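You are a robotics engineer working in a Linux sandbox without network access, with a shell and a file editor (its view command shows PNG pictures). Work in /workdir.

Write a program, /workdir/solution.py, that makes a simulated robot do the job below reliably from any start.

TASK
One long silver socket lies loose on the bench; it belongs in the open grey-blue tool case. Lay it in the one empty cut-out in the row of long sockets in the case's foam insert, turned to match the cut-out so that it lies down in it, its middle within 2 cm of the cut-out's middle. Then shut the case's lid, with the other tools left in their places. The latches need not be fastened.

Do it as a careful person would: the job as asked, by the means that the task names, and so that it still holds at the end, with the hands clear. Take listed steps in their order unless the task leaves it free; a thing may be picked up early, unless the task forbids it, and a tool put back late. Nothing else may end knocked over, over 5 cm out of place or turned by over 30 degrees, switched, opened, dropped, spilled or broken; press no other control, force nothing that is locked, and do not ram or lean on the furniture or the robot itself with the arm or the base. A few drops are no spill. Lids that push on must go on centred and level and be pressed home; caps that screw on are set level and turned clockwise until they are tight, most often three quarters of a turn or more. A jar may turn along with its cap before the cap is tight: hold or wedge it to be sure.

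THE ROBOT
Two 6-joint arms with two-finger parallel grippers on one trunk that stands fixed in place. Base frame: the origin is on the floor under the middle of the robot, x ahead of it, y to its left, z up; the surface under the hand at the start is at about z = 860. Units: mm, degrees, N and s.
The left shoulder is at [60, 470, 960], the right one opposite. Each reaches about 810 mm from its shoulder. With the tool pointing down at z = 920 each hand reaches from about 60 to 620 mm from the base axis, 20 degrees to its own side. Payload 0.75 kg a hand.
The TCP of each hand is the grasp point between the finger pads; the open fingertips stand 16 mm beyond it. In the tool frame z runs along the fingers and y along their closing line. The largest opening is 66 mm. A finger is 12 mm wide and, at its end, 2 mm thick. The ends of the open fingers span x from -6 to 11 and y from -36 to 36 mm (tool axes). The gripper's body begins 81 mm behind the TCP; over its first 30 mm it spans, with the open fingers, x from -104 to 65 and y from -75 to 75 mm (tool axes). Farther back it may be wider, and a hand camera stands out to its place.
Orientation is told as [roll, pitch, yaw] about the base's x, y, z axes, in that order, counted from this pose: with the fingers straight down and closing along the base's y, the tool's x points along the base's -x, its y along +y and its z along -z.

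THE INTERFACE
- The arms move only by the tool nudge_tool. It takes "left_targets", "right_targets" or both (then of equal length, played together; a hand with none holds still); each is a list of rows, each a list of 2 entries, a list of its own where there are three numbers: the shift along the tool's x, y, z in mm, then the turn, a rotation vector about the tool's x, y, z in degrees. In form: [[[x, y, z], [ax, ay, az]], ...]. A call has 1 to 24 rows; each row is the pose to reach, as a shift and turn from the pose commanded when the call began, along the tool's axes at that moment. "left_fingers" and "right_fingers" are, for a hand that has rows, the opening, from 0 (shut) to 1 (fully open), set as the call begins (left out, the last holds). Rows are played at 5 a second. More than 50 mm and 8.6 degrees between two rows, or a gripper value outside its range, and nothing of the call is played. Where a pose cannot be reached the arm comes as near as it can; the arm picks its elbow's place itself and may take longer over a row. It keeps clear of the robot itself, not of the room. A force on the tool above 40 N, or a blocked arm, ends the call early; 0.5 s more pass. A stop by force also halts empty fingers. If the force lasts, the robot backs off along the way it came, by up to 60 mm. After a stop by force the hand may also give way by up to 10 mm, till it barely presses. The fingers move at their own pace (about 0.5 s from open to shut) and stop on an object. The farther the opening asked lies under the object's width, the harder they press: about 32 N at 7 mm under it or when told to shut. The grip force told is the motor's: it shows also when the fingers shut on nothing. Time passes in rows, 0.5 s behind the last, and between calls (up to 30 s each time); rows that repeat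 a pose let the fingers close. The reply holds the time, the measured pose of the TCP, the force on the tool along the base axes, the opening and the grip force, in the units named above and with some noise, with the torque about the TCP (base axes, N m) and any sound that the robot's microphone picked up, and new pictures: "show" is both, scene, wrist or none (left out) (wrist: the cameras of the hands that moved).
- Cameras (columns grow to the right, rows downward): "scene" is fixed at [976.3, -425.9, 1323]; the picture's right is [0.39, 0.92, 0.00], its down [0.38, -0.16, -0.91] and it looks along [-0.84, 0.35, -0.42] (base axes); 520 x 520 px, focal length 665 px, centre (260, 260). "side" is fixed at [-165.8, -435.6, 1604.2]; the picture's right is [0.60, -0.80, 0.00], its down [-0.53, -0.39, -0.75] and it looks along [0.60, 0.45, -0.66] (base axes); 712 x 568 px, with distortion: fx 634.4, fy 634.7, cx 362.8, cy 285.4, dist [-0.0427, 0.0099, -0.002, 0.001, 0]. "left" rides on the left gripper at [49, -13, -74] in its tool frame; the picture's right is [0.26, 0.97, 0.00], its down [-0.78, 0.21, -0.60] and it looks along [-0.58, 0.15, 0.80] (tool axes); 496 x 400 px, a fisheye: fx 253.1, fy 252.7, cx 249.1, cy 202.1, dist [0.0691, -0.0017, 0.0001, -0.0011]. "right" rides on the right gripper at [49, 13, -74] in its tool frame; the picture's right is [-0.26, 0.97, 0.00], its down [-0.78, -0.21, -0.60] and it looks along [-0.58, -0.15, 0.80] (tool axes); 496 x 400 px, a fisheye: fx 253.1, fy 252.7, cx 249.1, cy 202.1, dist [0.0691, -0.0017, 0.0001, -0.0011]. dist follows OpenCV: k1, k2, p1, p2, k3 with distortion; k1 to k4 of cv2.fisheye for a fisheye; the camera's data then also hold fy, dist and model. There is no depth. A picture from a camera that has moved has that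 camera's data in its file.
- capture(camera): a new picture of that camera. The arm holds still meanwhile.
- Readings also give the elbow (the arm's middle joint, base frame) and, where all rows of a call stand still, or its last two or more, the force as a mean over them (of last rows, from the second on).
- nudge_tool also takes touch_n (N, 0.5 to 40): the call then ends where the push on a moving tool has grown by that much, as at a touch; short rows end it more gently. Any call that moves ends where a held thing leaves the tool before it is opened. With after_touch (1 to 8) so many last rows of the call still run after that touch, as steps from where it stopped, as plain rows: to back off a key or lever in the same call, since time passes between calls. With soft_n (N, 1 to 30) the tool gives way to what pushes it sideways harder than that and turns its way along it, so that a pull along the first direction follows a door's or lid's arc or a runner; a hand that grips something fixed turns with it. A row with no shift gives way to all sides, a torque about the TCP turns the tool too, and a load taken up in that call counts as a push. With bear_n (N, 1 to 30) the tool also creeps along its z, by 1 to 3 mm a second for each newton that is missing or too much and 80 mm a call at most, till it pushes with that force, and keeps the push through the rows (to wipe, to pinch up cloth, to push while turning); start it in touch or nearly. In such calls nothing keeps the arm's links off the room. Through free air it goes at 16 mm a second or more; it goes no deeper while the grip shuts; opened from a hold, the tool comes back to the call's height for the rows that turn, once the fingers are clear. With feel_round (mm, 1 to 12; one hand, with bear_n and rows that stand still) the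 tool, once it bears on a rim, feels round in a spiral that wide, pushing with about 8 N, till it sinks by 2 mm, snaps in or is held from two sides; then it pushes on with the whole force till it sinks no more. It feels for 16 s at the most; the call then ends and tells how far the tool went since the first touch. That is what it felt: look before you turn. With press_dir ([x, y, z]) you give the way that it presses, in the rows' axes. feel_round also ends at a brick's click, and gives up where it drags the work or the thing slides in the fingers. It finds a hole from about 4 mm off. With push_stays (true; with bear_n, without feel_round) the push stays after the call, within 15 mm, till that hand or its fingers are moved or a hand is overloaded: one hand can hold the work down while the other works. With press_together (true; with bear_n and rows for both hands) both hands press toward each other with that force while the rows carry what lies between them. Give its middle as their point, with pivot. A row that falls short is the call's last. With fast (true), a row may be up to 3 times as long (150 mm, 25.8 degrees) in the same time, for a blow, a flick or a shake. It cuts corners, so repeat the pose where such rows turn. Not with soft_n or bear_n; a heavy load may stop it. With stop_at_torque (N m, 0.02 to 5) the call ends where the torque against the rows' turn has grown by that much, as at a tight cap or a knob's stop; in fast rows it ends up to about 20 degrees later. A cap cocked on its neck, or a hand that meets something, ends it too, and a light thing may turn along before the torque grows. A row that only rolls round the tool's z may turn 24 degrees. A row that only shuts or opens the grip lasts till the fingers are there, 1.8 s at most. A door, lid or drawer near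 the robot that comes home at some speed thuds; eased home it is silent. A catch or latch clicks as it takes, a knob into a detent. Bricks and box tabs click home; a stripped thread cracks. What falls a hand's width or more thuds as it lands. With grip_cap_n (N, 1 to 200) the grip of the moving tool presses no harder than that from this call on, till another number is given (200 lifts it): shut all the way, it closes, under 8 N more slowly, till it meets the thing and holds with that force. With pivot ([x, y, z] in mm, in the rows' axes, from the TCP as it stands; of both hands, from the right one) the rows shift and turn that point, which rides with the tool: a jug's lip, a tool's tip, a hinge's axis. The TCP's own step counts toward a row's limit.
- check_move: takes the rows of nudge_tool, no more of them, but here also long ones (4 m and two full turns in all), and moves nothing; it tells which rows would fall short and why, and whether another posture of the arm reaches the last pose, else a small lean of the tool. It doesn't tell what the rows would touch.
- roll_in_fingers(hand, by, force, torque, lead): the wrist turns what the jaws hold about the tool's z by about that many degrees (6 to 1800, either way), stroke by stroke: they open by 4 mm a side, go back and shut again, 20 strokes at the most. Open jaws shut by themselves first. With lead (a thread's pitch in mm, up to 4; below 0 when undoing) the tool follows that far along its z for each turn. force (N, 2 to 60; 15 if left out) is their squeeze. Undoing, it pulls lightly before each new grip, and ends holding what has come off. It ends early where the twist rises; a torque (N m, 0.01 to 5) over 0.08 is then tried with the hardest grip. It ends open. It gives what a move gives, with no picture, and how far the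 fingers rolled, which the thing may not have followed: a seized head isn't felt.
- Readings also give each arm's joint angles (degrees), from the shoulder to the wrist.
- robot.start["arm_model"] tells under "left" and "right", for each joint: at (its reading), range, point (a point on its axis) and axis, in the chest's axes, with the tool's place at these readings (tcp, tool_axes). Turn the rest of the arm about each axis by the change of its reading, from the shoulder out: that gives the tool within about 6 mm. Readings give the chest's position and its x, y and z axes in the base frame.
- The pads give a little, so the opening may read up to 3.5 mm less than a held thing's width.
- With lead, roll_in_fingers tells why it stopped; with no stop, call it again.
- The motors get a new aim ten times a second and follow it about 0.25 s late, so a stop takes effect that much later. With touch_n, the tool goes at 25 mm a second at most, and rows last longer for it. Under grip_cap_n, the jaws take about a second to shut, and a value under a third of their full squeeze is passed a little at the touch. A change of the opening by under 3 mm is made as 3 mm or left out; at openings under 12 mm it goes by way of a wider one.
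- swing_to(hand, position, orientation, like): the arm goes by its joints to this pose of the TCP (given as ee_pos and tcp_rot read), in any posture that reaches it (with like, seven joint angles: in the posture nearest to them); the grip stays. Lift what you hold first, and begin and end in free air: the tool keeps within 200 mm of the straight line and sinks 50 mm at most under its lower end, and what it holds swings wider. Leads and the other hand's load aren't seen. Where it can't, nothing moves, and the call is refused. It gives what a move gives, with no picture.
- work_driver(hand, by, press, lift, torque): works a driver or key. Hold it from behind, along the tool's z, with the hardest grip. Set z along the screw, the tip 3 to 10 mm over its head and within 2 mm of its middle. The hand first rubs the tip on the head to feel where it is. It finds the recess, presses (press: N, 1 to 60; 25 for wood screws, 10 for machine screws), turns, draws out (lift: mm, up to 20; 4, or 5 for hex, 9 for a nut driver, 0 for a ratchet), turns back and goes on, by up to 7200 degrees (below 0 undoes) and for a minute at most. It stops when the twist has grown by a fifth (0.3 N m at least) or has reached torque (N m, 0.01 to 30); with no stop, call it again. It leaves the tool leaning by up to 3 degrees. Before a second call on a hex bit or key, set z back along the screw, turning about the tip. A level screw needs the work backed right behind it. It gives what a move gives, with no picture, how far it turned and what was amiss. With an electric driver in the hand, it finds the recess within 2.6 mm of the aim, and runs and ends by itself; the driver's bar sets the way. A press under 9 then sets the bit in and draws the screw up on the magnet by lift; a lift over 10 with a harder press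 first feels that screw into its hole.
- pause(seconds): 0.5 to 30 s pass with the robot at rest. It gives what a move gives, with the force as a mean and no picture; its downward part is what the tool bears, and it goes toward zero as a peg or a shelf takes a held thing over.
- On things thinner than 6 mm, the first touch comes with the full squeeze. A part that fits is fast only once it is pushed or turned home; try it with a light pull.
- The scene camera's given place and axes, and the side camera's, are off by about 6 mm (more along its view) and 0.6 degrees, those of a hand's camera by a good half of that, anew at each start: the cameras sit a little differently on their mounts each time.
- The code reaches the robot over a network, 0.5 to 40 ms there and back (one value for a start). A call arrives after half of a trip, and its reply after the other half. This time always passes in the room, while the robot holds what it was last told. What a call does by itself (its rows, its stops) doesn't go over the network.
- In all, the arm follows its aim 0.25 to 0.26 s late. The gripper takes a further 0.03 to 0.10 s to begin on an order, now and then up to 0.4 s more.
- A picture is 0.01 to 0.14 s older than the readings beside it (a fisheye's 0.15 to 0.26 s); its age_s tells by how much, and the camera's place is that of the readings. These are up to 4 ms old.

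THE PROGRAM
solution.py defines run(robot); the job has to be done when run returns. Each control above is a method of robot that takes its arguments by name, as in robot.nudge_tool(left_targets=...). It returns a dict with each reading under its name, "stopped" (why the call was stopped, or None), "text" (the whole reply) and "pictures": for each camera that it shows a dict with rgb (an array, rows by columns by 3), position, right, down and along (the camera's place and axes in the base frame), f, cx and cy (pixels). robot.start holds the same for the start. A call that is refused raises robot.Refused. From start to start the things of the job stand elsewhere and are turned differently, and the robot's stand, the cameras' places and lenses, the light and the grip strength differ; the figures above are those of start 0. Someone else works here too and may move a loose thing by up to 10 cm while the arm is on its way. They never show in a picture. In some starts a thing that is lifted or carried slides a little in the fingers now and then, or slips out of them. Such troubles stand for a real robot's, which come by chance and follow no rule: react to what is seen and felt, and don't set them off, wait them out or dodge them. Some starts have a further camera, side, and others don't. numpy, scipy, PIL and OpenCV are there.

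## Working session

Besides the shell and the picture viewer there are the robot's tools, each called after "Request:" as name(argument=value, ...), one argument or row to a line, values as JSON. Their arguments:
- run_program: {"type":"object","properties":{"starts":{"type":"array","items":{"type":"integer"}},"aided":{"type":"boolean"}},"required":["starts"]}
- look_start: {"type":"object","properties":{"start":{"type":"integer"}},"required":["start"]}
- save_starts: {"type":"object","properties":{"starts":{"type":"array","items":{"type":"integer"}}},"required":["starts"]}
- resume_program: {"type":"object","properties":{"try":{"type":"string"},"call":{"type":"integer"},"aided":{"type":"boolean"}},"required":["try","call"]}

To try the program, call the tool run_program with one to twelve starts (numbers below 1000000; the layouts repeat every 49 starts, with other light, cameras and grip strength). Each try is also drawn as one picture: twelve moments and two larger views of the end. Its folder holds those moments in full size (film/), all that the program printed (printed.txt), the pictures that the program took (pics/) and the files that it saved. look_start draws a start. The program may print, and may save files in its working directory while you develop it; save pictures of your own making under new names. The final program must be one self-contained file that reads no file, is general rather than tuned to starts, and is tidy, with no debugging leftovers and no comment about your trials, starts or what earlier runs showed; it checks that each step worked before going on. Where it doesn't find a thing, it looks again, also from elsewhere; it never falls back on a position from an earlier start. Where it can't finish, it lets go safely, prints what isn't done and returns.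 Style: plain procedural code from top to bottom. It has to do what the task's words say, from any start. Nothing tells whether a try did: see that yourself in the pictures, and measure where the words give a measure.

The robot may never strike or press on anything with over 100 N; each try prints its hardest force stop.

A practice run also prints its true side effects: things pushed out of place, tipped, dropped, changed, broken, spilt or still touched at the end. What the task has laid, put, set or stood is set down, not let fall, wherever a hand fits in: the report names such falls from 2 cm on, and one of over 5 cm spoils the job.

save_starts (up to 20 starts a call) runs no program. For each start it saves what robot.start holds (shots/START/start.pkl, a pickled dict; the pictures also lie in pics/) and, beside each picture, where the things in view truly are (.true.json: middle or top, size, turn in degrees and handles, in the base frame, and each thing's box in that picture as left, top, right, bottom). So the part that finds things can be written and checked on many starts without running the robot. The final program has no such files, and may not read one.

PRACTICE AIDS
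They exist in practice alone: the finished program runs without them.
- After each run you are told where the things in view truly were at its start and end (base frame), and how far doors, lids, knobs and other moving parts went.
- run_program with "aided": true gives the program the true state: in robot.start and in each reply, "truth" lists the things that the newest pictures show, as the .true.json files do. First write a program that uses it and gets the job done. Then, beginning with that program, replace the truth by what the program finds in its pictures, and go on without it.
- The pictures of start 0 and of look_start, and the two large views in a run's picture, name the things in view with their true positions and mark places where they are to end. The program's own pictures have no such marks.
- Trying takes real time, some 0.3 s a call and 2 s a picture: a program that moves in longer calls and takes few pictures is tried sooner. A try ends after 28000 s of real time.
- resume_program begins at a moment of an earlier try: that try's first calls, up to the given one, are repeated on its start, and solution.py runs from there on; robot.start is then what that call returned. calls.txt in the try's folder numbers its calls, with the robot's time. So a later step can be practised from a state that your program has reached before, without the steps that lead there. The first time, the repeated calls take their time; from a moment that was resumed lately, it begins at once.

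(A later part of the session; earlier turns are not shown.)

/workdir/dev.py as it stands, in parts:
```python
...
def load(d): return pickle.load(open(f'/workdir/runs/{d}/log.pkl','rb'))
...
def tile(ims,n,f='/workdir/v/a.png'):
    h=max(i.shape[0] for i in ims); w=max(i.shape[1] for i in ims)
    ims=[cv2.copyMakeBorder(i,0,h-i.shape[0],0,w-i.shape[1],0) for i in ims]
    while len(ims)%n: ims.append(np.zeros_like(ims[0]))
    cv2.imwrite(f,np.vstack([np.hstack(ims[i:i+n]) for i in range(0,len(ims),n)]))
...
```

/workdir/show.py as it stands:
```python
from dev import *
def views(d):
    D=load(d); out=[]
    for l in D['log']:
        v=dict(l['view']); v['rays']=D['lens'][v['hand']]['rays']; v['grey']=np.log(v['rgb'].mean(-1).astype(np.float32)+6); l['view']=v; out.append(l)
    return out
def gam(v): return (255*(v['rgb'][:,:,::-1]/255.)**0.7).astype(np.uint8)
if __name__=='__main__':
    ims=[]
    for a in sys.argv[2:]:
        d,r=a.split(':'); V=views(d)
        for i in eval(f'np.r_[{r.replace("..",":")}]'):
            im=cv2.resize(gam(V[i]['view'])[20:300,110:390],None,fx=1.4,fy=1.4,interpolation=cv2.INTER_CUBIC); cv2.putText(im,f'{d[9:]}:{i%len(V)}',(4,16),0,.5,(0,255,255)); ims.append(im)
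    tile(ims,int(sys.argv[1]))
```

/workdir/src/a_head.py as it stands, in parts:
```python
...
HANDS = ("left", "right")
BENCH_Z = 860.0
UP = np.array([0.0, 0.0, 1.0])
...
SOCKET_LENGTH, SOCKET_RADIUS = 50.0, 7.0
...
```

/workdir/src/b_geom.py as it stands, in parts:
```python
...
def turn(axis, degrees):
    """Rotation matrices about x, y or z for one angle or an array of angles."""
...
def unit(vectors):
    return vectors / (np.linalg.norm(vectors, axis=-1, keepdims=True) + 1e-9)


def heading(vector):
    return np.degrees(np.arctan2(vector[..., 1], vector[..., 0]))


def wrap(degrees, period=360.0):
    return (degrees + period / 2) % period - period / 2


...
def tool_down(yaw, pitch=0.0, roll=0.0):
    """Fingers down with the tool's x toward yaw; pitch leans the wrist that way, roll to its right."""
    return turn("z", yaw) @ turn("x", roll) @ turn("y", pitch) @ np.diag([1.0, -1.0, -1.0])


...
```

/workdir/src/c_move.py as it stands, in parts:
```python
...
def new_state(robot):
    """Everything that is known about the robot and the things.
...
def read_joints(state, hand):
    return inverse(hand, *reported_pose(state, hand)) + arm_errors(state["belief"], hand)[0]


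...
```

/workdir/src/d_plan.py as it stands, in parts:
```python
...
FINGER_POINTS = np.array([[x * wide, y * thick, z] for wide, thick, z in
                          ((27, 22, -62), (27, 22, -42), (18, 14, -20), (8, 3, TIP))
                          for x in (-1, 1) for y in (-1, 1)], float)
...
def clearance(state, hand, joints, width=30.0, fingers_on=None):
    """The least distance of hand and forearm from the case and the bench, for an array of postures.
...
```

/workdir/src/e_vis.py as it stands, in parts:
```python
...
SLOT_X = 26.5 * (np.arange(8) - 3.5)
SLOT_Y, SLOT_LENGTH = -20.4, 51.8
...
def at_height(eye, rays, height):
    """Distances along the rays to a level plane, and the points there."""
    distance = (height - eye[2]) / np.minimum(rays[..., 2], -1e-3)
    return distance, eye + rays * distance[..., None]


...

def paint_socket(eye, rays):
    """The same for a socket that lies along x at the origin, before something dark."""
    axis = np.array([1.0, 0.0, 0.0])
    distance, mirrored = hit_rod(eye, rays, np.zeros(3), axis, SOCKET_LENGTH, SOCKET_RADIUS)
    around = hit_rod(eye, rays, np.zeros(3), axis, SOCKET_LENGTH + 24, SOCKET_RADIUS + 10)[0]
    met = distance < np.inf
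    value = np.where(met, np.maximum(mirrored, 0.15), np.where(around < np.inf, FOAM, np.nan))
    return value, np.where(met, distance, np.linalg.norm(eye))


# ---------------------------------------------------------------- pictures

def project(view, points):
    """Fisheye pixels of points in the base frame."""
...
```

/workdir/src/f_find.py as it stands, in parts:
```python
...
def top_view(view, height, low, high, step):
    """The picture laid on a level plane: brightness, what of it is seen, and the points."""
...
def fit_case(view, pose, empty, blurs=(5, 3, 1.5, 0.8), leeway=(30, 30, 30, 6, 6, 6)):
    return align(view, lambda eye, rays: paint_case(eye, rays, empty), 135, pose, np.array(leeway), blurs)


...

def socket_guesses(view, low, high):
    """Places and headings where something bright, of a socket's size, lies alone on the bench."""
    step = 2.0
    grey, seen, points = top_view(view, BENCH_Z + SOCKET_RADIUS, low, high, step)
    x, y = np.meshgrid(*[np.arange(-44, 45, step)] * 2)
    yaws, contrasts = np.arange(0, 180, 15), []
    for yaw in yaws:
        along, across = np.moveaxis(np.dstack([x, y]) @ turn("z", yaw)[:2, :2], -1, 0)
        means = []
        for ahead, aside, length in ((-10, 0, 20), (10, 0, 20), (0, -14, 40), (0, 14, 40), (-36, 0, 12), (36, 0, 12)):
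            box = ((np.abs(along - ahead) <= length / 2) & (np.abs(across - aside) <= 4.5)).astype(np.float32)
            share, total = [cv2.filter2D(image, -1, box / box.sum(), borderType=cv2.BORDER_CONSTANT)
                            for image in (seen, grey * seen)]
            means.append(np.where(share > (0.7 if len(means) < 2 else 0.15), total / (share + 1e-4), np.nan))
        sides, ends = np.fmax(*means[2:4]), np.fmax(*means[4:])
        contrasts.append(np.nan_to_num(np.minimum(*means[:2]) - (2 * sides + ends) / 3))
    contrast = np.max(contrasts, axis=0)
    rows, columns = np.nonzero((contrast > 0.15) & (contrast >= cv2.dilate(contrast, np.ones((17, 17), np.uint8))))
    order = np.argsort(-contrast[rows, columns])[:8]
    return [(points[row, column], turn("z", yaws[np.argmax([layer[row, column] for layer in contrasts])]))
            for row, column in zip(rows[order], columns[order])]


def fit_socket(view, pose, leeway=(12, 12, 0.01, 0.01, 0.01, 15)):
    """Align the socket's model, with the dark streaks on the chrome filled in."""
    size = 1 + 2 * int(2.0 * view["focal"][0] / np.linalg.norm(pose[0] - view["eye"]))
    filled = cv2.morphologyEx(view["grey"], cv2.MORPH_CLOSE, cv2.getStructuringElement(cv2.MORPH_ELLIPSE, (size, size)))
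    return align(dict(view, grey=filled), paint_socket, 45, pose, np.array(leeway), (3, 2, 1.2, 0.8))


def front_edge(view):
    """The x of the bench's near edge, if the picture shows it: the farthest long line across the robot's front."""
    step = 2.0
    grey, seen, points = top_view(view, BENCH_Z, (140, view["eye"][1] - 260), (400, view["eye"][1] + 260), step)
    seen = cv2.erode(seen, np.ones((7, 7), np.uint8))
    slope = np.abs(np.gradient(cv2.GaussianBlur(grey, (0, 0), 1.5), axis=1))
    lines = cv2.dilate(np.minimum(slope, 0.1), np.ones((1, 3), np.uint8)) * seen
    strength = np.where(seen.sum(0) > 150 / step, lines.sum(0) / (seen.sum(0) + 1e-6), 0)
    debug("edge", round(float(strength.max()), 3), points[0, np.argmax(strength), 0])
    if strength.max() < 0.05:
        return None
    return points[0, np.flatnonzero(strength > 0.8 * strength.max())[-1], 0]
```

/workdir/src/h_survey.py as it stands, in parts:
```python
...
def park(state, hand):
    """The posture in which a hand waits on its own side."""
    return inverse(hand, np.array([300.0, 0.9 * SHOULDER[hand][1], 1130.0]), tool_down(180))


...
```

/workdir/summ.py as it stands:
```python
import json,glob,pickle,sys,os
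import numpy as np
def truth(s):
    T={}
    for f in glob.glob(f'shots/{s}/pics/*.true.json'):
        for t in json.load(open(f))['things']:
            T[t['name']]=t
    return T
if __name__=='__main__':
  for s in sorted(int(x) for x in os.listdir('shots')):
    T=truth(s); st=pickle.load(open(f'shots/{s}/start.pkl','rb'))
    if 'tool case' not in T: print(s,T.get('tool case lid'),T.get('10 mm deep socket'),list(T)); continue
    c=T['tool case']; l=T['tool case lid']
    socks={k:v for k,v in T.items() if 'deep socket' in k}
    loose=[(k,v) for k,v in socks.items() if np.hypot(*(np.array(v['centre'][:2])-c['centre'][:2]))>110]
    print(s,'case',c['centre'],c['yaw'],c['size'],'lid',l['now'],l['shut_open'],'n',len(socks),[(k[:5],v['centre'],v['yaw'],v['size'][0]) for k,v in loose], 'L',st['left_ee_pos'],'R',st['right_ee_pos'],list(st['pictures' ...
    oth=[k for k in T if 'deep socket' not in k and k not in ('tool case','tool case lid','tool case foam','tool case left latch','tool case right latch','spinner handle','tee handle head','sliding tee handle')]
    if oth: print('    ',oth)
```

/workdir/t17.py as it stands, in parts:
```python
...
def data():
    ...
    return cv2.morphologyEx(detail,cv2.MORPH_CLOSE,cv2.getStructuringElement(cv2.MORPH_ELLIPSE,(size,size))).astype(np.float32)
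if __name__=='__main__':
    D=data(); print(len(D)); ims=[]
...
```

View /workdir/v/a.png

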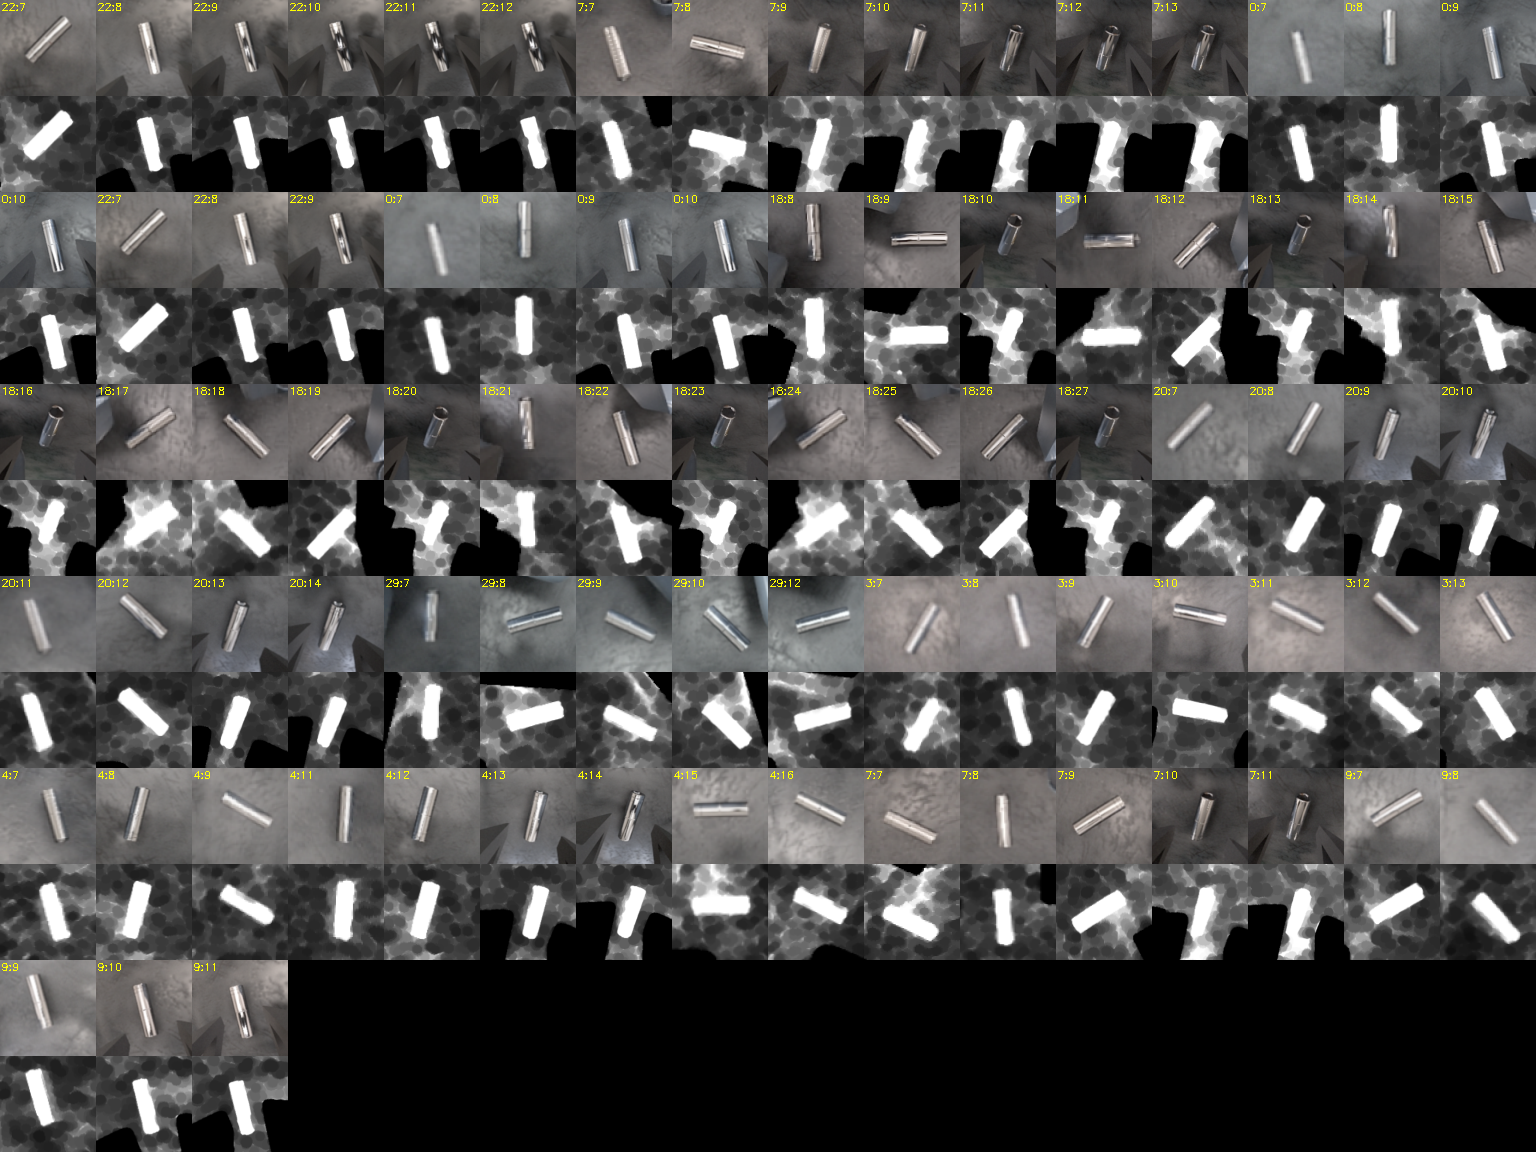

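```bash
cd /workdir && cat > t18.py <<'EOF'
from t17 import *
def match_outline(view, middle, axis, reach):
    """Seek a socket's outline near a place, within reach along and across its axis.

    Chrome may be brighter or darker than what lies behind it, so edges count either way, and edges just
    outside the outline count against it. Gives the score and the point where the socket's middle appears.
    """
    offset = view["eye"] - middle
    across = np.cross(axis, offset)
    pixel = np.linalg.norm(offset) / view["focal"][0]
    step = 0.6 * pixel
    def grid(half_length, half_width):
        return np.meshgrid(*[step * np.arange(-(half // step), half // step + 1) for half in (half_length, half_width)])
    s, t = grid(44, 14)
    bulge = np.abs(np.sign(s) * SOCKET_LENGTH / 2 - offset @ axis) / np.linalg.norm(across)
    side = np.abs(t) - SOCKET_RADIUS
    end = np.abs(s) - SOCKET_LENGTH / 2 - np.minimum(bulge, 1.5) * np.sqrt(np.maximum(SOCKET_RADIUS ** 2 - t ** 2, 0))
    gap, inner = 1 + 1.5 * pixel, side < -2
    on_side, on_end = np.exp(-np.square([side, end]) / (0.2 + pixel ** 2)) * [end < -1, inner]
    off_side, off_end = (side > gap) & (end < 0) | (side < 1) & (end > gap + 2), inner & (end > gap) & (end < 8)
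    s, t = grid(44 + reach[0], 14 + reach[1])
    points = middle + s[..., None] * axis + t[..., None] * unit(across)
    pixels = project(view, points).astype(np.float32)
    grey = cv2.remap(view["grey"], pixels, None, cv2.INTER_LINEAR, borderMode=cv2.BORDER_REPLICATE)
    free = cv2.remap(view["free"].astype(np.float32), pixels, None, cv2.INTER_NEAREST)
    score = 0
    for way, blur, weight, on, off in ((0, (2.0 / step, 1.0), 0.6, on_side, off_side), (1, (1.0, 1.0 / step), 0.4, on_end, off_end)):
        edges = np.abs(np.gradient(cv2.GaussianBlur(grey, (0, 0), blur[0], sigmaY=blur[1]), axis=way))
        pattern = (on / on.sum() - off / off.sum()).astype(np.float32)
        score += weight * cv2.matchTemplate(np.tanh(edges / K) * free, pattern, cv2.TM_CCORR)
    _, best, _, (column, row) = cv2.minMaxLoc(score)
    return best, points[row + len(side) // 2, column + side.shape[1] // 2]
K=0.045
def fit2(view, pose):
    middle, yaw = pose[0], heading(pose[1][:, 0])
    for twists, reach in ((np.arange(-16, 17, 4), (14, 14)), (np.arange(-3, 4), (3, 3))):
        score, point, yaw = max(((*match_outline(view, middle, turn("z", yaw + twist)[:, 0], reach), yaw + twist) for twist in twists), key=lambda fit: fit[0])
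        middle = at_height(view["eye"], point - view["eye"], middle[2])[1]
    return (middle, turn("z", yaw)), score
def draw(v,pose,text='',c=None,size=128,half=42):
    m=pose[0] if c is None else c; dist=np.linalg.norm(m-v['eye']); c=project(v,m); r=int(half*253/dist)
    im=cv2.resize(cv2.getRectSubPix(gam(v),(2*r,2*r),tuple(map(float,c))),(size,size),interpolation=cv2.INTER_CUBIC)
    a=np.radians(np.arange(0,360,15)); P=np.array([[x,7*np.cos(b),7*np.sin(b)] for x in(-25,25) for b in a])@pose[1].T+pose[0]
    px=((project(v,P)-c)*size/(2*r)+size/2-.5); h=cv2.convexHull((px*16).astype(np.int32))
    o=im.copy(); cv2.polylines(o,[h],True,(0,0,255),1,cv2.LINE_AA,4); im=(im*.4+o*.6).astype(np.uint8)
    cv2.putText(im,text,(1,10),0,.36,(0,255,255)); return im
if __name__=='__main__':
    D=data(); ims=[]; S=[]; t=time.time()
    for n,v,m in D:
        p,s=fit2(v,(m,np.eye(3))); S.append(s)
        ims.append(draw(v,p,'%s %.2f %.0f'%(n[3:],s,heading(p[1][:,0])),size=120))
    print(time.time()-t,np.round(np.sort(S)*100).astype(int)); tile(ims,12)
EOF
python t18.py
```

```text
7.929054498672485 [42 48 49 49 50 50 51 52 52 53 53 53 53 53 53 54 54 54 54 54 54 55 55 55 55 56 56 56 57 57 58 58 58 58 58 59 59 59 59 60 61 61 61 62 62 62 62 62 62 62 62 63 63 63 63 64 64 64 64 64 64 65 65 65 66 66 66 66 66 67 67 68 69
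 69 69 70 70 71 72 72 73 73 73]
```

View /workdir/v/a.png

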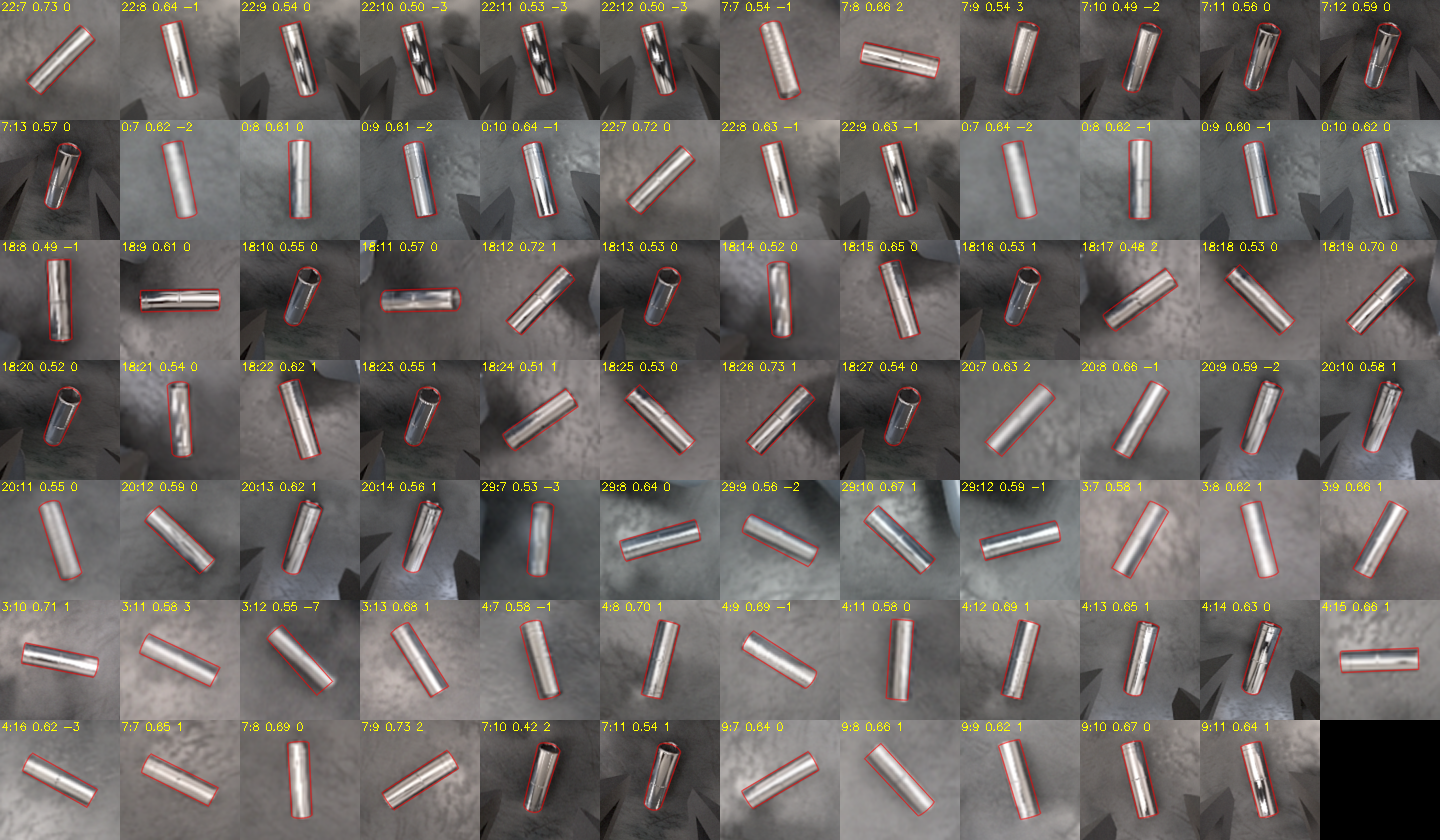

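```bash
cd /workdir && cat > t19.py <<'EOF'
from t18 import *
import dev
def guesses2(view, low, high):
    detail = np.tanh(np.hypot(*np.gradient(cv2.GaussianBlur(view["grey"], (0, 0), 0.8))) / 0.08)
    detail = cv2.GaussianBlur(detail,(0,0),1.0)
    return socket_guesses(dict(view,grey=detail),low,high)
if __name__=='__main__':
    D=data(); F=[]; ranks=[]; ims=[]
    for n,v,m in D:
        G=guesses2(v,(180,m[1]-330),(640,m[1]+330))
        r=[i for i,g in enumerate(G) if np.linalg.norm(g[0]-m)<25]
        ranks.append(r[0] if r else n)
        for g in G:
            p,s=fit2(v,g)
            if np.linalg.norm(p[0]-m)>25: F.append((s,n,p,v))
            elif s<0.42: print('low',n,s)
    print(ranks)
    F.sort(key=lambda f:-f[0]); print(len(F),[(round(f[0],2),f[1],f[2][0][:2].round().tolist()) for f in F[:12]])
    tile([draw(f[3],f[2],'%s %.2f'%(f[1][3:],f[0]),size=120) for f in F[:12]],12)
EOF
python t19.py
```

```text
low 09_18:10 0.3628273010253906
low 09_18:13 0.3644336760044098
low 09_18:27 0.347759485244751
[0, 0, 0, 0, 0, 0, 4, 0, 0, 0, 0, 0, 0, 0, 0, 0, 0, 0, 0, 0, 0, 0, 0, 0, 0, 0, 1, 0, 0, 0, '09_18:14', 2, 0, '09_18:17', '09_18:18', 0, 0, '09_18:21', 2, 1, '09_18:24', '09_18:25', 0, 0, 0, 0, 0, 0, '09_20:11', 2, 0, 0, '09_29:7', '09_29:8', 4, '09_29:10', 0, 0, 0, 0, 0, 0, 1, 0, '09_4:7', 0, 0, 0, 0, 0, 0, 1, 0, 1, 0, 0, 0, 0, 2, 0, 3, 0, 0]
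478 [(0.58, '07_22:9', [229.0, 62.0]), (0.58, '07_22:9', [229.0, 62.0]), (0.57, '08_22:9', [228.0, 65.0]), (0.57, '08_22:9', [228.0, 65.0]), (0.57, '08_22:9', [229.0, 65.0]), (0.55, '08_22:9', [229.0, 59.0]), (0.55, '09_4:13', [228.0, 139.0]), (0.53, '09_4:13', [227.0, 128.0]), (0.52, '09_4:13', [227.0, 129.0]), (0.45, '09_20:9', [223.0, 135.0]), (0.45, '09_18:9', [270.0, 99.0]), (0.45, '09_20:9', [223.0, 135.0])]
```

```bash
cd /workdir && cat > t20.py <<'EOF'
from t18 import *
import re
ims=[]
for d in ['008_start22','008_start0','009_start0','009_start7','009_start9','009_start20']:
    V=views(d); L=open(f'runs/{d}/printed.txt').read() if d<'009' else open(f'runs/{d}/full.txt').read()
    g=re.findall(r'gripped \S+ \[(.*)\]',L)[-1]; h=np.array(g.split(),float)
    idx=[i for i,l in enumerate(V) if l['width']<16]
    idx=[i for i in idx if i>=idx[-1]-4]
    pitch={'008_start22':-10,'008_start0':-30,'009_start0':-30}.get(d) 
    if pitch is None: pitch=float(re.findall(r'PLAN.* (-?\d+),(-?\d+),(-?\d+) (-?\d+),(-?\d+),(-?\d+)',L)[-1][1])
    axis_t=tool_down(0,pitch).T@np.array([1,0,0.])
    low=max((FINGER_POINTS@tool_down(0,pitch).T)[:,2]*-1)
    z=(low-6.3)/np.cos(np.radians(pitch))
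    for i in idx[:3]+idx[-1:]:
        l=V[i]; p,R=l['pose']; v=dict(l['view']); v['free']=np.ones_like(v['free'])
        best=[]
        for dz in (-6,-4,-2,0,2,4,6):
            mid=p+R@np.array([0,0,z+dz]); s,pt=match_outline(v,mid,R@axis_t,(10,2)); best.append((s,dz,pt))
        s,dz,pt=max(best,key=lambda b:b[0]); s0,_,pt0=best[3]
        ax=R@axis_t; n=unit(np.cross(ax,UP)); rot=np.array([ax,n,np.cross(ax,n)]).T
        print(d,i,pitch,'z%.1f'%z,'%.2f'%s0,(pt0-p)@R,'best %.2f'%s,dz,(pt-p)@R)
        ims.append(draw(v,(pt0,rot),'%s:%d %.2f'%(d[9:],i,s0),size=180,half=36))
tile(ims,8,'v/b.png')
EOF
python t20.py
```

```text
008_start22 10 -10 z11.0 0.51 [-0.4 -0.9 10.8] best 0.61 -6 [-0.   1.1  5.1]
008_start22 11 -10 z11.0 0.62 [-1.6 -0.9 10.6] best 0.62 0 [-1.6 -0.9 10.6]
008_start22 12 -10 z11.0 0.49 [-1.1 -0.9 10.7] best 0.52 -6 [0.2 0.9 5.1]
008_start22 14 -10 z11.0 0.51 [-1.3 -0.9 10.7] best 0.55 2 [-2.3 -1.4 12.5]
008_start0 11 -30 z13.3 0.59 [ 0.1  1.4 13.6] best 0.59 2 [-0.5  1.2 15.2]
008_start0 12 -30 z13.3 0.60 [ 0.1  1.2 13.6] best 0.60 0 [ 0.1  1.2 13.6]
008_start0 13 -30 z13.3 0.58 [-0.1  1.2 13.5] best 0.58 -2 [ 0.3  1.2 11.7]
008_start0 15 -30 z13.3 0.44 [-0.3  0.7 13.3] best 0.44 0 [-0.3  0.7 13.3]
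009_start0 11 -30 z13.3 0.58 [-2.8  1.4 11.9] best 0.58 2 [-3.3  1.5 13.7]
009_start0 12 -30 z13.3 0.58 [-2.6  1.2 12. ] best 0.58 0 [-2.6  1.2 12. ]
009_start0 13 -30 z13.3 0.61 [-2.8  1.2 11.9] best 0.61 0 [-2.8  1.2 11.9]
009_start0 15 -30 z13.3 0.47 [-3.   1.2 11.8] best 0.47 0 [-3.   1.2 11.8]
009_start7 12 15.0 z11.6 0.41 [ 5.6 -0.5 10.2] best 0.41 -2 [ 6.4 -0.7  8. ]
009_start7 13 15.0 z11.6 0.54 [ 1.6 -0.5 11.2] best 0.55 2 [-0.2 -0.2 13.7]
009_start7 14 15.0 z11.6 0.49 [ 0.2 -0.5 11.6] best 0.49 0 [ 0.2 -0.5 11.6]
009_start7 16 15.0 z11.6 0.48 [-1.1 -0.7 12. ] best 0.51 2 [-2.6 -0.5 14.4]
009_start9 12 -20.0 z12.2 0.51 [ 1.7  1.9 13.2] best 0.61 2 [ 0.8  2.  14.9]
009_start9 13 -20.0 z12.2 0.44 [ 1.7  1.9 13.2] best 0.54 2 [ 0.8  2.  14.9]
009_start9 14 -20.0 z12.2 0.51 [ 1.7  1.9 13.2] best 0.58 2 [ 0.8  2.  14.9]
009_start9 16 -20.0 z12.2 0.47 [ 1.5  1.9 13.1] best 0.51 2 [ 0.6  1.7 14.7]
009_start20 15 10.0 z11.0 0.31 [7.8 0.2 9.6] best 0.36 -6 [-3.8 -1.5  6. ]
009_start20 16 10.0 z11.0 0.41 [-4.3 -1.4 12.1] best 0.46 -2 [-2.2 -1.3  9.7]
009_start20 17 10.0 z11.0 0.38 [-4.3 -0.2 11.8] best 0.47 -4 [-0.6 -1.3  7.4]
009_start20 19 10.0 z11.0 0.42 [-3.9  0.2 11.7] best 0.44 -2 [-2.   0.   9.4]
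```

View /workdir/v/b.png

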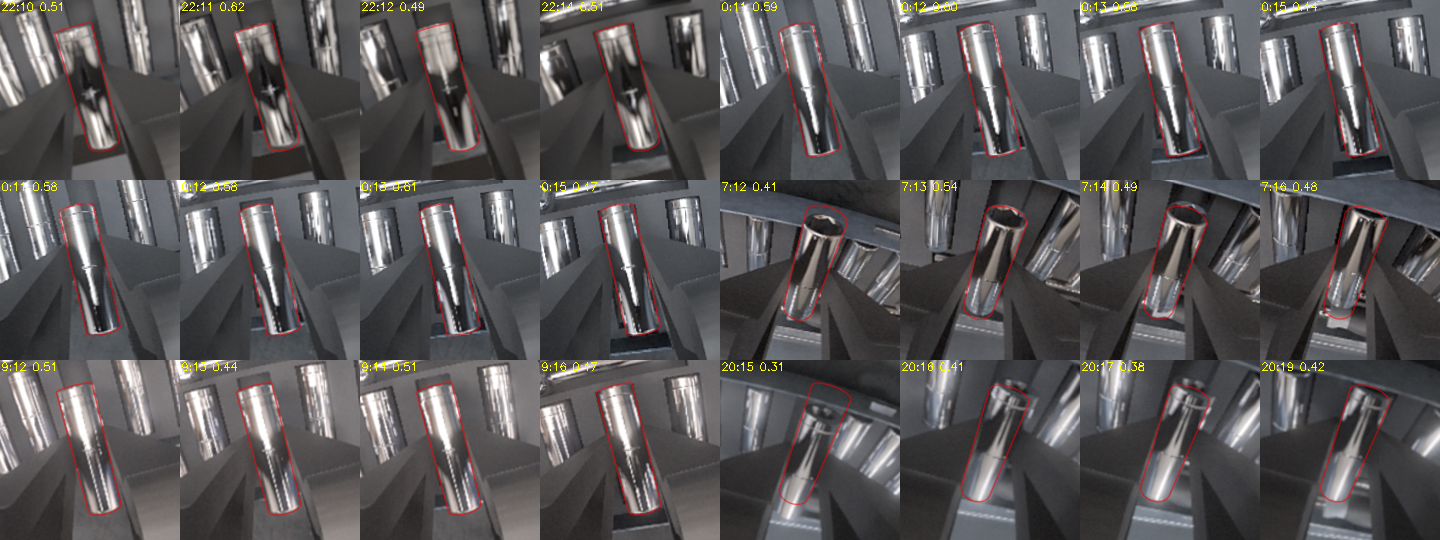

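```bash
cd /workdir && cat > t21.py <<'EOF'
from t19 import *
D={n:(v,m) for n,v,m in data()}
ims=[]
for n in ['09_18:14','09_18:17','09_20:11','09_29:7','09_29:8','09_4:7']:
    v,m=D[n]
    detail = np.tanh(np.hypot(*np.gradient(cv2.GaussianBlur(v["grey"], (0, 0), 0.8))) / 0.08)
    g,seen,P=top_view(dict(v,grey=detail),867,(180,m[1]-330),(640,m[1]+330),2.0)
    im=cv2.cvtColor((255*g*(0.3+0.7*seen)).astype(np.uint8),cv2.COLOR_GRAY2BGR)
    for k,q in enumerate(guesses2(v,(180,m[1]-330),(640,m[1]+330))):
        cv2.putText(im,str(k),(int((q[0][0]-180)/2),int((q[0][1]-m[1]+330)/2)),0,.5,(0,0,255),2)
    ims.append(im)
tile(ims,6)
EOF
python t21.py
```

```text
(no output)
```

View /workdir/v/a.png

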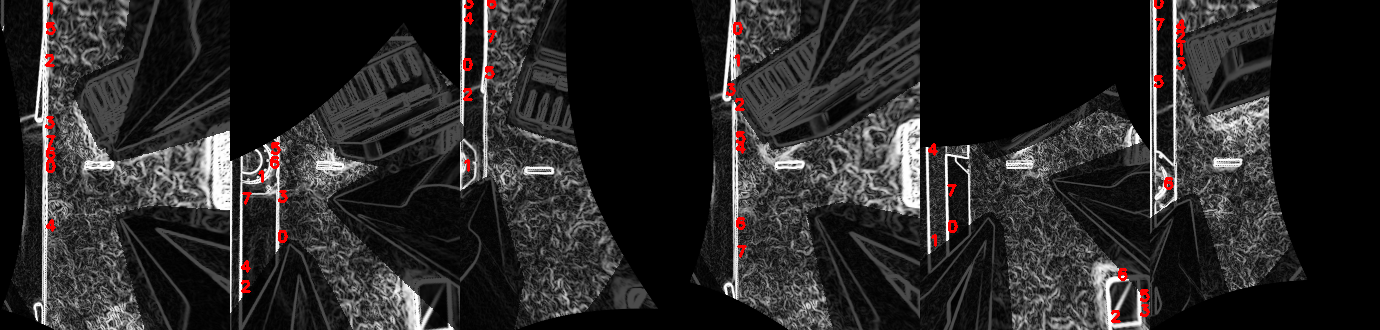

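```bash
cd /workdir && cp -r src old/src2 && python - <<'EOF'
s=open('src/f_find.py').read()
a=s.index('def socket_guesses'); b=s.index('def front_edge')
s=s[:a]+'''def socket_guesses(view, low, high):
    """Places and headings where a patch of sharp detail, of a socket's size, lies alone on the bench."""
    step = 2.0
    detail = np.tanh(np.hypot(*np.gradient(cv2.GaussianBlur(view["grey"], (0, 0), 0.8))) / 0.12)
    detail, seen, points = top_view(dict(view, grey=cv2.blur(detail, (3, 3))), BENCH_Z + SOCKET_RADIUS, low, high, step)
    x, y = np.meshgrid(*[np.arange(-46, 47, step)] * 2)
    yaws, contrasts = np.arange(0, 180, 15), []
    for yaw in yaws:
        along, across = np.moveaxis(np.dstack([x, y]) @ turn("z", yaw)[:2, :2], -1, 0)
        means = []
        for ahead, aside, length in ((-13, 0, 26), (13, 0, 26), (0, -20, 44), (0, 20, 44), (-39, 0, 14), (39, 0, 14)):
            box = ((np.abs(along - ahead) <= length / 2) & (np.abs(across - aside) <= 7.5)).astype(np.float32)
            share, total = [cv2.filter2D(image, -1, box / box.sum(), borderType=cv2.BORDER_CONSTANT)
                            for image in (seen, detail * seen)]
            means.append(np.where(share > (0.7 if len(means) < 2 else 0.15), total / (share + 1e-4), np.nan))
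        contrasts.append(np.nan_to_num(np.minimum(*means[:2]) - np.fmax.reduce(means[2:])))
    contrast = np.max(contrasts, axis=0)
    rows, columns = np.nonzero((contrast > 0.08) & (contrast >= cv2.dilate(contrast, np.ones((17, 17), np.uint8))))
    order = np.argsort(-contrast[rows, columns])[:8]
    return [(points[row, column], turn("z", yaws[np.argmax([layer[row, column] for layer in contrasts])]))
            for row, column in zip(rows[order], columns[order])]


def match_outline(view, middle, axis, reach):
    """Seek a socket's outline within reach along and across its axis; gives a score and where its middle shows.

    Chrome may be brighter or darker than what lies behind it, so edges count either way. Both the flanks
    and the ends have to show, and edges just outside the outline count against it.
    """
    offset = view["eye"] - middle
    across = np.cross(axis, offset)
    pixel = np.linalg.norm(offset) / view["focal"][0]
    step = 0.6 * pixel

    def grid(half_length, half_width):
        return np.meshgrid(*[step * np.arange(-(half // step), half // step + 1) for half in (half_length, half_width)])

    s, t = grid(44, 14)
    bulge = np.minimum(np.abs(np.sign(s) * SOCKET_LENGTH / 2 - offset @ axis) / np.linalg.norm(across), 1.5)
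    side = np.abs(t) - SOCKET_RADIUS
    end = np.abs(s) - SOCKET_LENGTH / 2 - bulge * np.sqrt(np.maximum(SOCKET_RADIUS ** 2 - t ** 2, 0))
    gap, core = 1 + 1.5 * pixel, side < -2
    on = np.exp(-np.square([side, end]) / (0.2 + pixel ** 2)) * [end < -1, core]
    off = [(side > gap) & (end < 0) | (side < 1) & (end > gap + 2), core & (end > gap) & (end < 8)]
    s, t = grid(44 + reach[0], 14 + reach[1])
    points = middle + s[..., None] * axis + t[..., None] * unit(across)
    pixels = project(view, points).astype(np.float32)
    grey = cv2.remap(view["grey"], pixels, None, cv2.INTER_LINEAR, borderMode=cv2.BORDER_REPLICATE)
    free = cv2.remap(view["free"].astype(np.float32), pixels, None, cv2.INTER_NEAREST)
    score = 1.0
    for way, (blur_along, blur_across) in enumerate([(2.0 / step, 1.0), (1.0, 1.0 / step)]):
        edges = np.abs(np.gradient(cv2.GaussianBlur(grey, (0, 0), blur_along, sigmaY=blur_across), axis=way))
        pattern = (on[way] / on[way].sum() - off[way] / off[way].sum()).astype(np.float32)
        score *= np.sqrt(np.maximum(cv2.matchTemplate(np.tanh(edges / 0.045) * free, pattern, cv2.TM_CCORR), 0))
    _, best, _, (column, row) = cv2.minMaxLoc(score)
    return best, points[row + side.shape[0] // 2, column + side.shape[1] // 2]


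def fit_socket(view, pose, reach=14.0):
    """The pose of a lying socket at the height of a guess, and its score."""
    middle, yaw = pose[0], heading(pose[1][:, 0])
    for twists, within in ((np.arange(-16, 17, 4), reach), (np.arange(-3, 4), 3.0)):
        fits = [match_outline(view, middle, turn("z", yaw + twist)[:, 0], (within, within)) for twist in twists]
        best = np.argmax([fit[0] for fit in fits])
        middle, yaw = at_height(view["eye"], fits[best][1] - view["eye"], middle[2])[1], yaw + twists[best]
    return (middle, turn("z", yaw)), fits[best][0]


'''+s[b:]
open('src/f_find.py','w').write(s)
s=open('src/e_vis.py').read()
a=s.index('def paint_socket'); b=s.index('# ---------------------------------------------------------------- pictures')
open('src/e_vis.py','w').write(s[:a]+s[b:])
EOF
cat > t19.py <<'EOF'
from t17 import *
import t18
draw=t18.draw
if __name__=='__main__':
    D=data(); F=[]; ranks=[]; S=[]
    for n,v,m in D:
        G=socket_guesses(v,(180,m[1]-330),(640,m[1]+330))
        r=[i for i,g in enumerate(G) if np.linalg.norm(g[0]-m)<25]
        ranks.append(r[0] if r else n); p,s=fit_socket(v,(m,np.eye(3))); S.append(s)
        for g in G:
            p2,s2=fit_socket(v,g)
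            if np.linalg.norm(p2[0]-m)>25: F.append((s2,n,p2,v))
            elif s2<s-.08: print('low',n,s,s2,p2[0]-p[0],heading(g[1][:,0]))
    print(ranks); print(np.round(np.sort(S)*100).astype(int))
    F.sort(key=lambda f:-f[0]); print(len(F),[(round(f[0],2),f[1],f[2][0][:2].round().tolist()) for f in F[:12]])
    tile([draw(f[3],f[2],'%s %.2f'%(f[1][3:],f[0]),size=120) for f in F[:12]],12)
EOF
python t19.py; sed -i 's/from t18 import \*/from t19 import */' t20.py; python t20.py | cut -c1-100
```

```text
low 08_0:8 0.6021351218223572 0.18486952781677246 [23.6  9.5  0. ] 45.0
low 09_18:10 0.5560110807418823 0.3363989591598511 [-0.1  3.3  0. ] 150.0
low 09_7:10 0.3948175311088562 0.21355745196342468 [-22.6   0.6   0. ] 165.0
[0, 0, 0, 0, 0, 0, 0, 0, 0, 0, 0, 0, 0, 0, 0, 0, 0, 0, 0, 0, 0, 0, 0, 0, 0, 0, 0, 0, 0, 0, 4, 0, 0, 0, 0, 0, 0, 1, 0, 0, 0, 0, 0, 0, 0, 0, 0, 1, 0, 0, 0, 1, 1, 0, 0, 7, 0, 0, 0, 0, 0, 0, 0, 0, 0, 0, 1, 0, 0, 0, 0, 0, 0, 0, 0, 0, 0, 0, 0, 0, 0, 0, 0]
[39 47 48 49 50 50 50 51 52 52 52 53 53 53 54 54 54 54 54 54 54 54 55 55 55 55 56 56 56 56 57 57 57 58 58 58 58 59 60 60 60 60 61 61 61 61 62 62 62 62 63 63 63 64 64 64 64 64 64 64 65 65 65 65 65 65 66 66 66 67 67 67 68
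 69 70 70 70 70 71 71 72 72 73]
457 [(0.58, '09_3:11', [581.0, 156.0]), (0.49, '09_4:11', [473.0, 20.0]), (0.48, '09_9:11', [280.0, 55.0]), (0.46, '09_18:8', [625.0, 45.0]), (0.45, '09_18:9', [269.0, 99.0]), (0.45, '09_9:10', [264.0, 49.0]), (0.44, '09_3:12', [215.0, -249.0]), (0.42, '09_0:8', [584.0, 158.0]), (0.42, '08_0:8', [608.0, 76.0]), (0.4, '09_18:18', [603.0, 411.0]), (0.4, '09_20:8', [606.0, 430.0]), (0.39, '09_4:13', [249.0, 136.0])]
008_start22 10 -10 z11.0 0.51 [-5.  -0.9 10. ] best 0.62 -6 [-0.   1.1  5.1]
008_start22 11 -10 z11.0 0.64 [-1.6 -0.9 10.6] best 0.64 0 [-1.6 -0.9 10.6]
008_start22 12 -10 z11.0 0.49 [-1.1 -0.9 10.7] best 0.51 -6 [0.2 0.9 5.1]
008_start22 14 -10 z11.0 0.48 [-1.3 -0.9 10.7] best 0.53 2 [-2.3 -1.4 12.5]
008_start0 11 -30 z13.3 0.60 [ 0.1  1.4 13.6] best 0.60 2 [-0.5  1.2 15.2]
008_start0 12 -30 z13.3 0.61 [ 0.1  1.2 13.6] best 0.61 0 [ 0.1  1.2 13.6]
008_start0 13 -30 z13.3 0.57 [-0.1  1.2 13.5] best 0.57 -2 [ 0.3  1.2 11.7]
008_start0 15 -30 z13.3 0.40 [-0.2  0.5 13.3] best 0.40 0 [-0.2  0.5 13.3]
009_start0 11 -30 z13.3 0.59 [-2.8  1.4 11.9] best 0.59 2 [-3.3  1.5 13.7]
009_start0 12 -30 z13.3 0.59 [-2.6  1.2 12. ] best 0.59 0 [-2.6  1.2 12. ]
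009_start0 13 -30 z13.3 0.61 [-2.8  1.2 11.9] best 0.61 0 [-2.8  1.2 11.9]
009_start0 15 -30 z13.3 0.44 [-3.   1.2 11.8] best 0.44 0 [-3.   1.2 11.8]
009_start7 12 15.0 z11.6 0.38 [ 5.6 -0.5 10.2] best 0.40 -4 [ 1.6 -0.9  7.3]
009_start7 13 15.0 z11.6 0.55 [ 1.6 -0.5 11.2] best 0.56 2 [-0.2 -0.2 13.7]
009_start7 14 15.0 z11.6 0.48 [ 0.2 -0.5 11.6] best 0.48 0 [ 0.2 -0.5 11.6]
009_start7 16 15.0 z11.6 0.49 [-1.1 -0.7 12. ] best 0.51 2 [-2.6 -0.5 14.4]
009_start9 12 -20.0 z12.2 0.52 [ 1.7  1.9 13.2] best 0.62 2 [ 0.8  2.  14.9]
009_start9 13 -20.0 z12.2 0.44 [ 1.7  1.9 13.2] best 0.55 2 [ 0.8  2.  14.9]
009_start9 14 -20.0 z12.2 0.51 [ 1.7  1.9 13.2] best 0.59 2 [ 0.8  2.  14.9]
009_start9 16 -20.0 z12.2 0.41 [ 1.5  1.7 13.1] best 0.48 -4 [-1.2  1.9  8.1]
009_start20 15 10.0 z11.0 0.30 [7.8 0.2 9.6] best 0.36 -6 [-3.8 -1.5  6. ]
009_start20 16 10.0 z11.0 0.41 [-4.5 -1.4 12.1] best 0.46 -2 [-2.2 -1.3  9.7]
009_start20 17 10.0 z11.0 0.38 [-4.6 -0.2 11.9] best 0.47 -4 [-0.6 -1.3  7.4]
009_start20 19 10.0 z11.0 0.43 [-3.9  0.2 11.7] best 0.45 -2 [-2.   0.   9.4]
```

View /workdir/v/a.png

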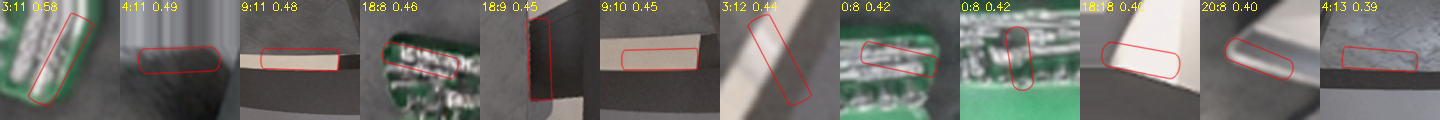

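```bash
cd /workdir && python - <<'EOF'
s=open('src/f_find.py').read()
s=s.replace('''    Chrome may be brighter or darker than what lies behind it, so edges count either way. Both the flanks
    and the ends have to show, and edges just outside the outline count against it.''','''    Chrome may be brighter or darker than what lies behind it, so edges count either way. The flanks, the
    ends and streaks between them all have to show, and edges just outside the outline count against it.''')
a=s.index('    score = 1.0\n'); b=s.index('    _, best, _, (column, row) = cv2.minMaxLoc(score)')
s=s[:a]+'''    edges = [np.abs(np.gradient(cv2.GaussianBlur(grey, (0, 0), blur_along, sigmaY=blur_across), axis=way))
             for way, (blur_along, blur_across) in enumerate([(2.0 / step, 1.0), (1.0, 1.0 / step)])]
    flanks, ends, streaks = [
        cv2.matchTemplate(np.tanh(edges[way] / 0.045) * free, pattern.astype(np.float32), cv2.TM_CCORR).clip(0)
        for way, pattern in ((0, on[0] / on[0].sum() - off[0] / off[0].sum()),
                             (1, on[1] / on[1].sum() - off[1] / off[1].sum()), (0, inside / inside.sum()))]
    score = np.sqrt(flanks * ends) * np.minimum(streaks / 0.45, 1)
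'''+s[b:]
s=s.replace("    gap, core = 1 + 1.5 * pixel, side < -2\n","    gap, core, inside = 1 + 1.5 * pixel, side < -2, (side < -3) & (end < -3)\n")
open('src/f_find.py','w').write(s)
EOF
python t19.py
cat > t22.py <<'EOF'
from t19 import *
import pickle
ims=[]
for d,i in [('008_start22',16),('008_start22',17),('008_start0',17),('008_start0',18),('009_start0',17),('009_start7',18),('009_start9',18),('009_start20',21)]:
    l=views(d)[i]; v=l['view']; pose=(l['case']['origin'],turn('z',l['case']['yaw']))
    pose=fit_case(v,pose,None,(8,5,3))[0]; (o,R),sc=fit_case(v,pose,None,(2.5,1.5,1.0))
    mid=o+R@[SLOT_X[3],SLOT_Y,13]; p,s=fit_socket(v,(mid,R@turn('z',90)),6)
    print(d,i,'%.2f %.2f'%(sc,s),(p[0]-mid)@R,round(wrap(heading(p[1][:,0])-heading(R[:,1]),180),1),(v['eye']-mid)@R)
    ims.append(draw(v,p,size=180))
tile(ims,8)
class R: pass
for s in range(35):
    R.start=pickle.load(open(f'shots/{s}/start.pkl','rb')); st=new_state(R)
    print(s,[round(clearance(st,h,np.linspace(read_joints(st,h),park(st,h),30),66).min()) for h in HANDS],end=' ')
EOF
python t22.py
```

```text
low 08_0:8 0.6021351218223572 0.18044041097164154 [28.2  1.9  0. ] 45.0
low 09_18:10 0.5560110211372375 0.3363989591598511 [-0.1  3.3  0. ] 150.0
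low 09_7:10 0.3948175311088562 0.2055547833442688 [-22.5   0.1   0. ] 165.0
[0, 0, 0, 0, 0, 0, 0, 0, 0, 0, 0, 0, 0, 0, 0, 0, 0, 0, 0, 0, 0, 0, 0, 0, 0, 0, 0, 0, 0, 0, 4, 0, 0, 0, 0, 0, 0, 1, 0, 0, 0, 0, 0, 0, 0, 0, 0, 1, 0, 0, 0, 1, 1, 0, 0, 7, 0, 0, 0, 0, 0, 0, 0, 0, 0, 0, 1, 0, 0, 0, 0, 0, 0, 0, 0, 0, 0, 0, 0, 0, 0, 0, 0]
[39 47 48 49 50 50 50 51 52 52 52 53 53 53 54 54 54 54 54 54 54 54 55 55 55 55 56 56 56 56 57 57 57 58 58 58 58 59 60 60 60 60 61 61 61 61 62 62 62 62 63 63 63 64 64 64 64 64 64 64 65 65 65 65 65 65 66 66 66 67 67 67 68
 69 70 70 70 70 71 71 72 72 73]
457 [(0.58, '09_3:11', [581.0, 156.0]), (0.49, '09_4:11', [473.0, 20.0]), (0.46, '09_18:8', [625.0, 45.0]), (0.44, '09_3:12', [215.0, -249.0]), (0.42, '09_0:8', [584.0, 158.0]), (0.42, '08_0:8', [608.0, 76.0]), (0.4, '09_20:8', [606.0, 430.0]), (0.39, '08_0:8', [572.0, 154.0]), (0.39, '09_18:9', [270.0, 99.0]), (0.39, '09_0:8', [591.0, 166.0]), (0.39, '09_3:12', [612.0, 342.0]), (0.38, '09_18:18', [627.0, 185.0])]
008_start22 16 0.86 0.51 [-1.6  0.   0. ] 0.0 [ 95.5  -7.7 172.6]
008_start22 17 0.84 0.52 [-0.9 -0.   0. ] 1.0 [ 54.4  -6.7 181.9]
008_start0 17 0.72 0.33 [ 0.6  0.5 -0. ] -1.0 [-101.6   -4.1  168.4]
008_start0 18 0.72 0.39 [-0.4  0.5 -0. ] -3.0 [ -3.6 -20.8 191.8]
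009_start0 17 0.68 0.40 [ 1.1  0.  -0. ] 1.0 [-105.1   -8.1  169.3]
009_start7 18 0.75 0.44 [0.  0.5 0. ] 1.0 [-99.4 -24.7 164.2]
009_start9 18 0.75 0.31 [ 0.6 -0.5 -0. ] 2.0 [-113.5   -8.   165.6]
009_start20 21 0.82 0.52 [-2.2  0.  -0. ] -1.0 [104.6  -3.5 160.3]
0 [42, 64] 1 [94, 94] 2 [94, 94] 3 [62, 92] 4 [63, 63] 5 [62, 94] 6 [94, 94] 7 [90, 63] 8 [94, 94] 9 [59, 64] 10 [94, 94] 11 [94, 94] 12 [60, 63] 13 [94, 94] 14 [94, 94] 15 [61, 65] 16 [61, 63] 17 [60, 64] 18 [63, 63] 19 [63, 63] 20 [64, 62] 21 [62, 64] 22 [61, 94] 23 [60, 64] 24 [62, 65] 25 [60, 64] 26 [59, 64] 27 [62, 64] 28 [62, 64] 29 [63, 63] 30 [85, 94] 31 [63, 63] 32 [62, 62] 33 [94, 94] 34 [63, 94] 
```

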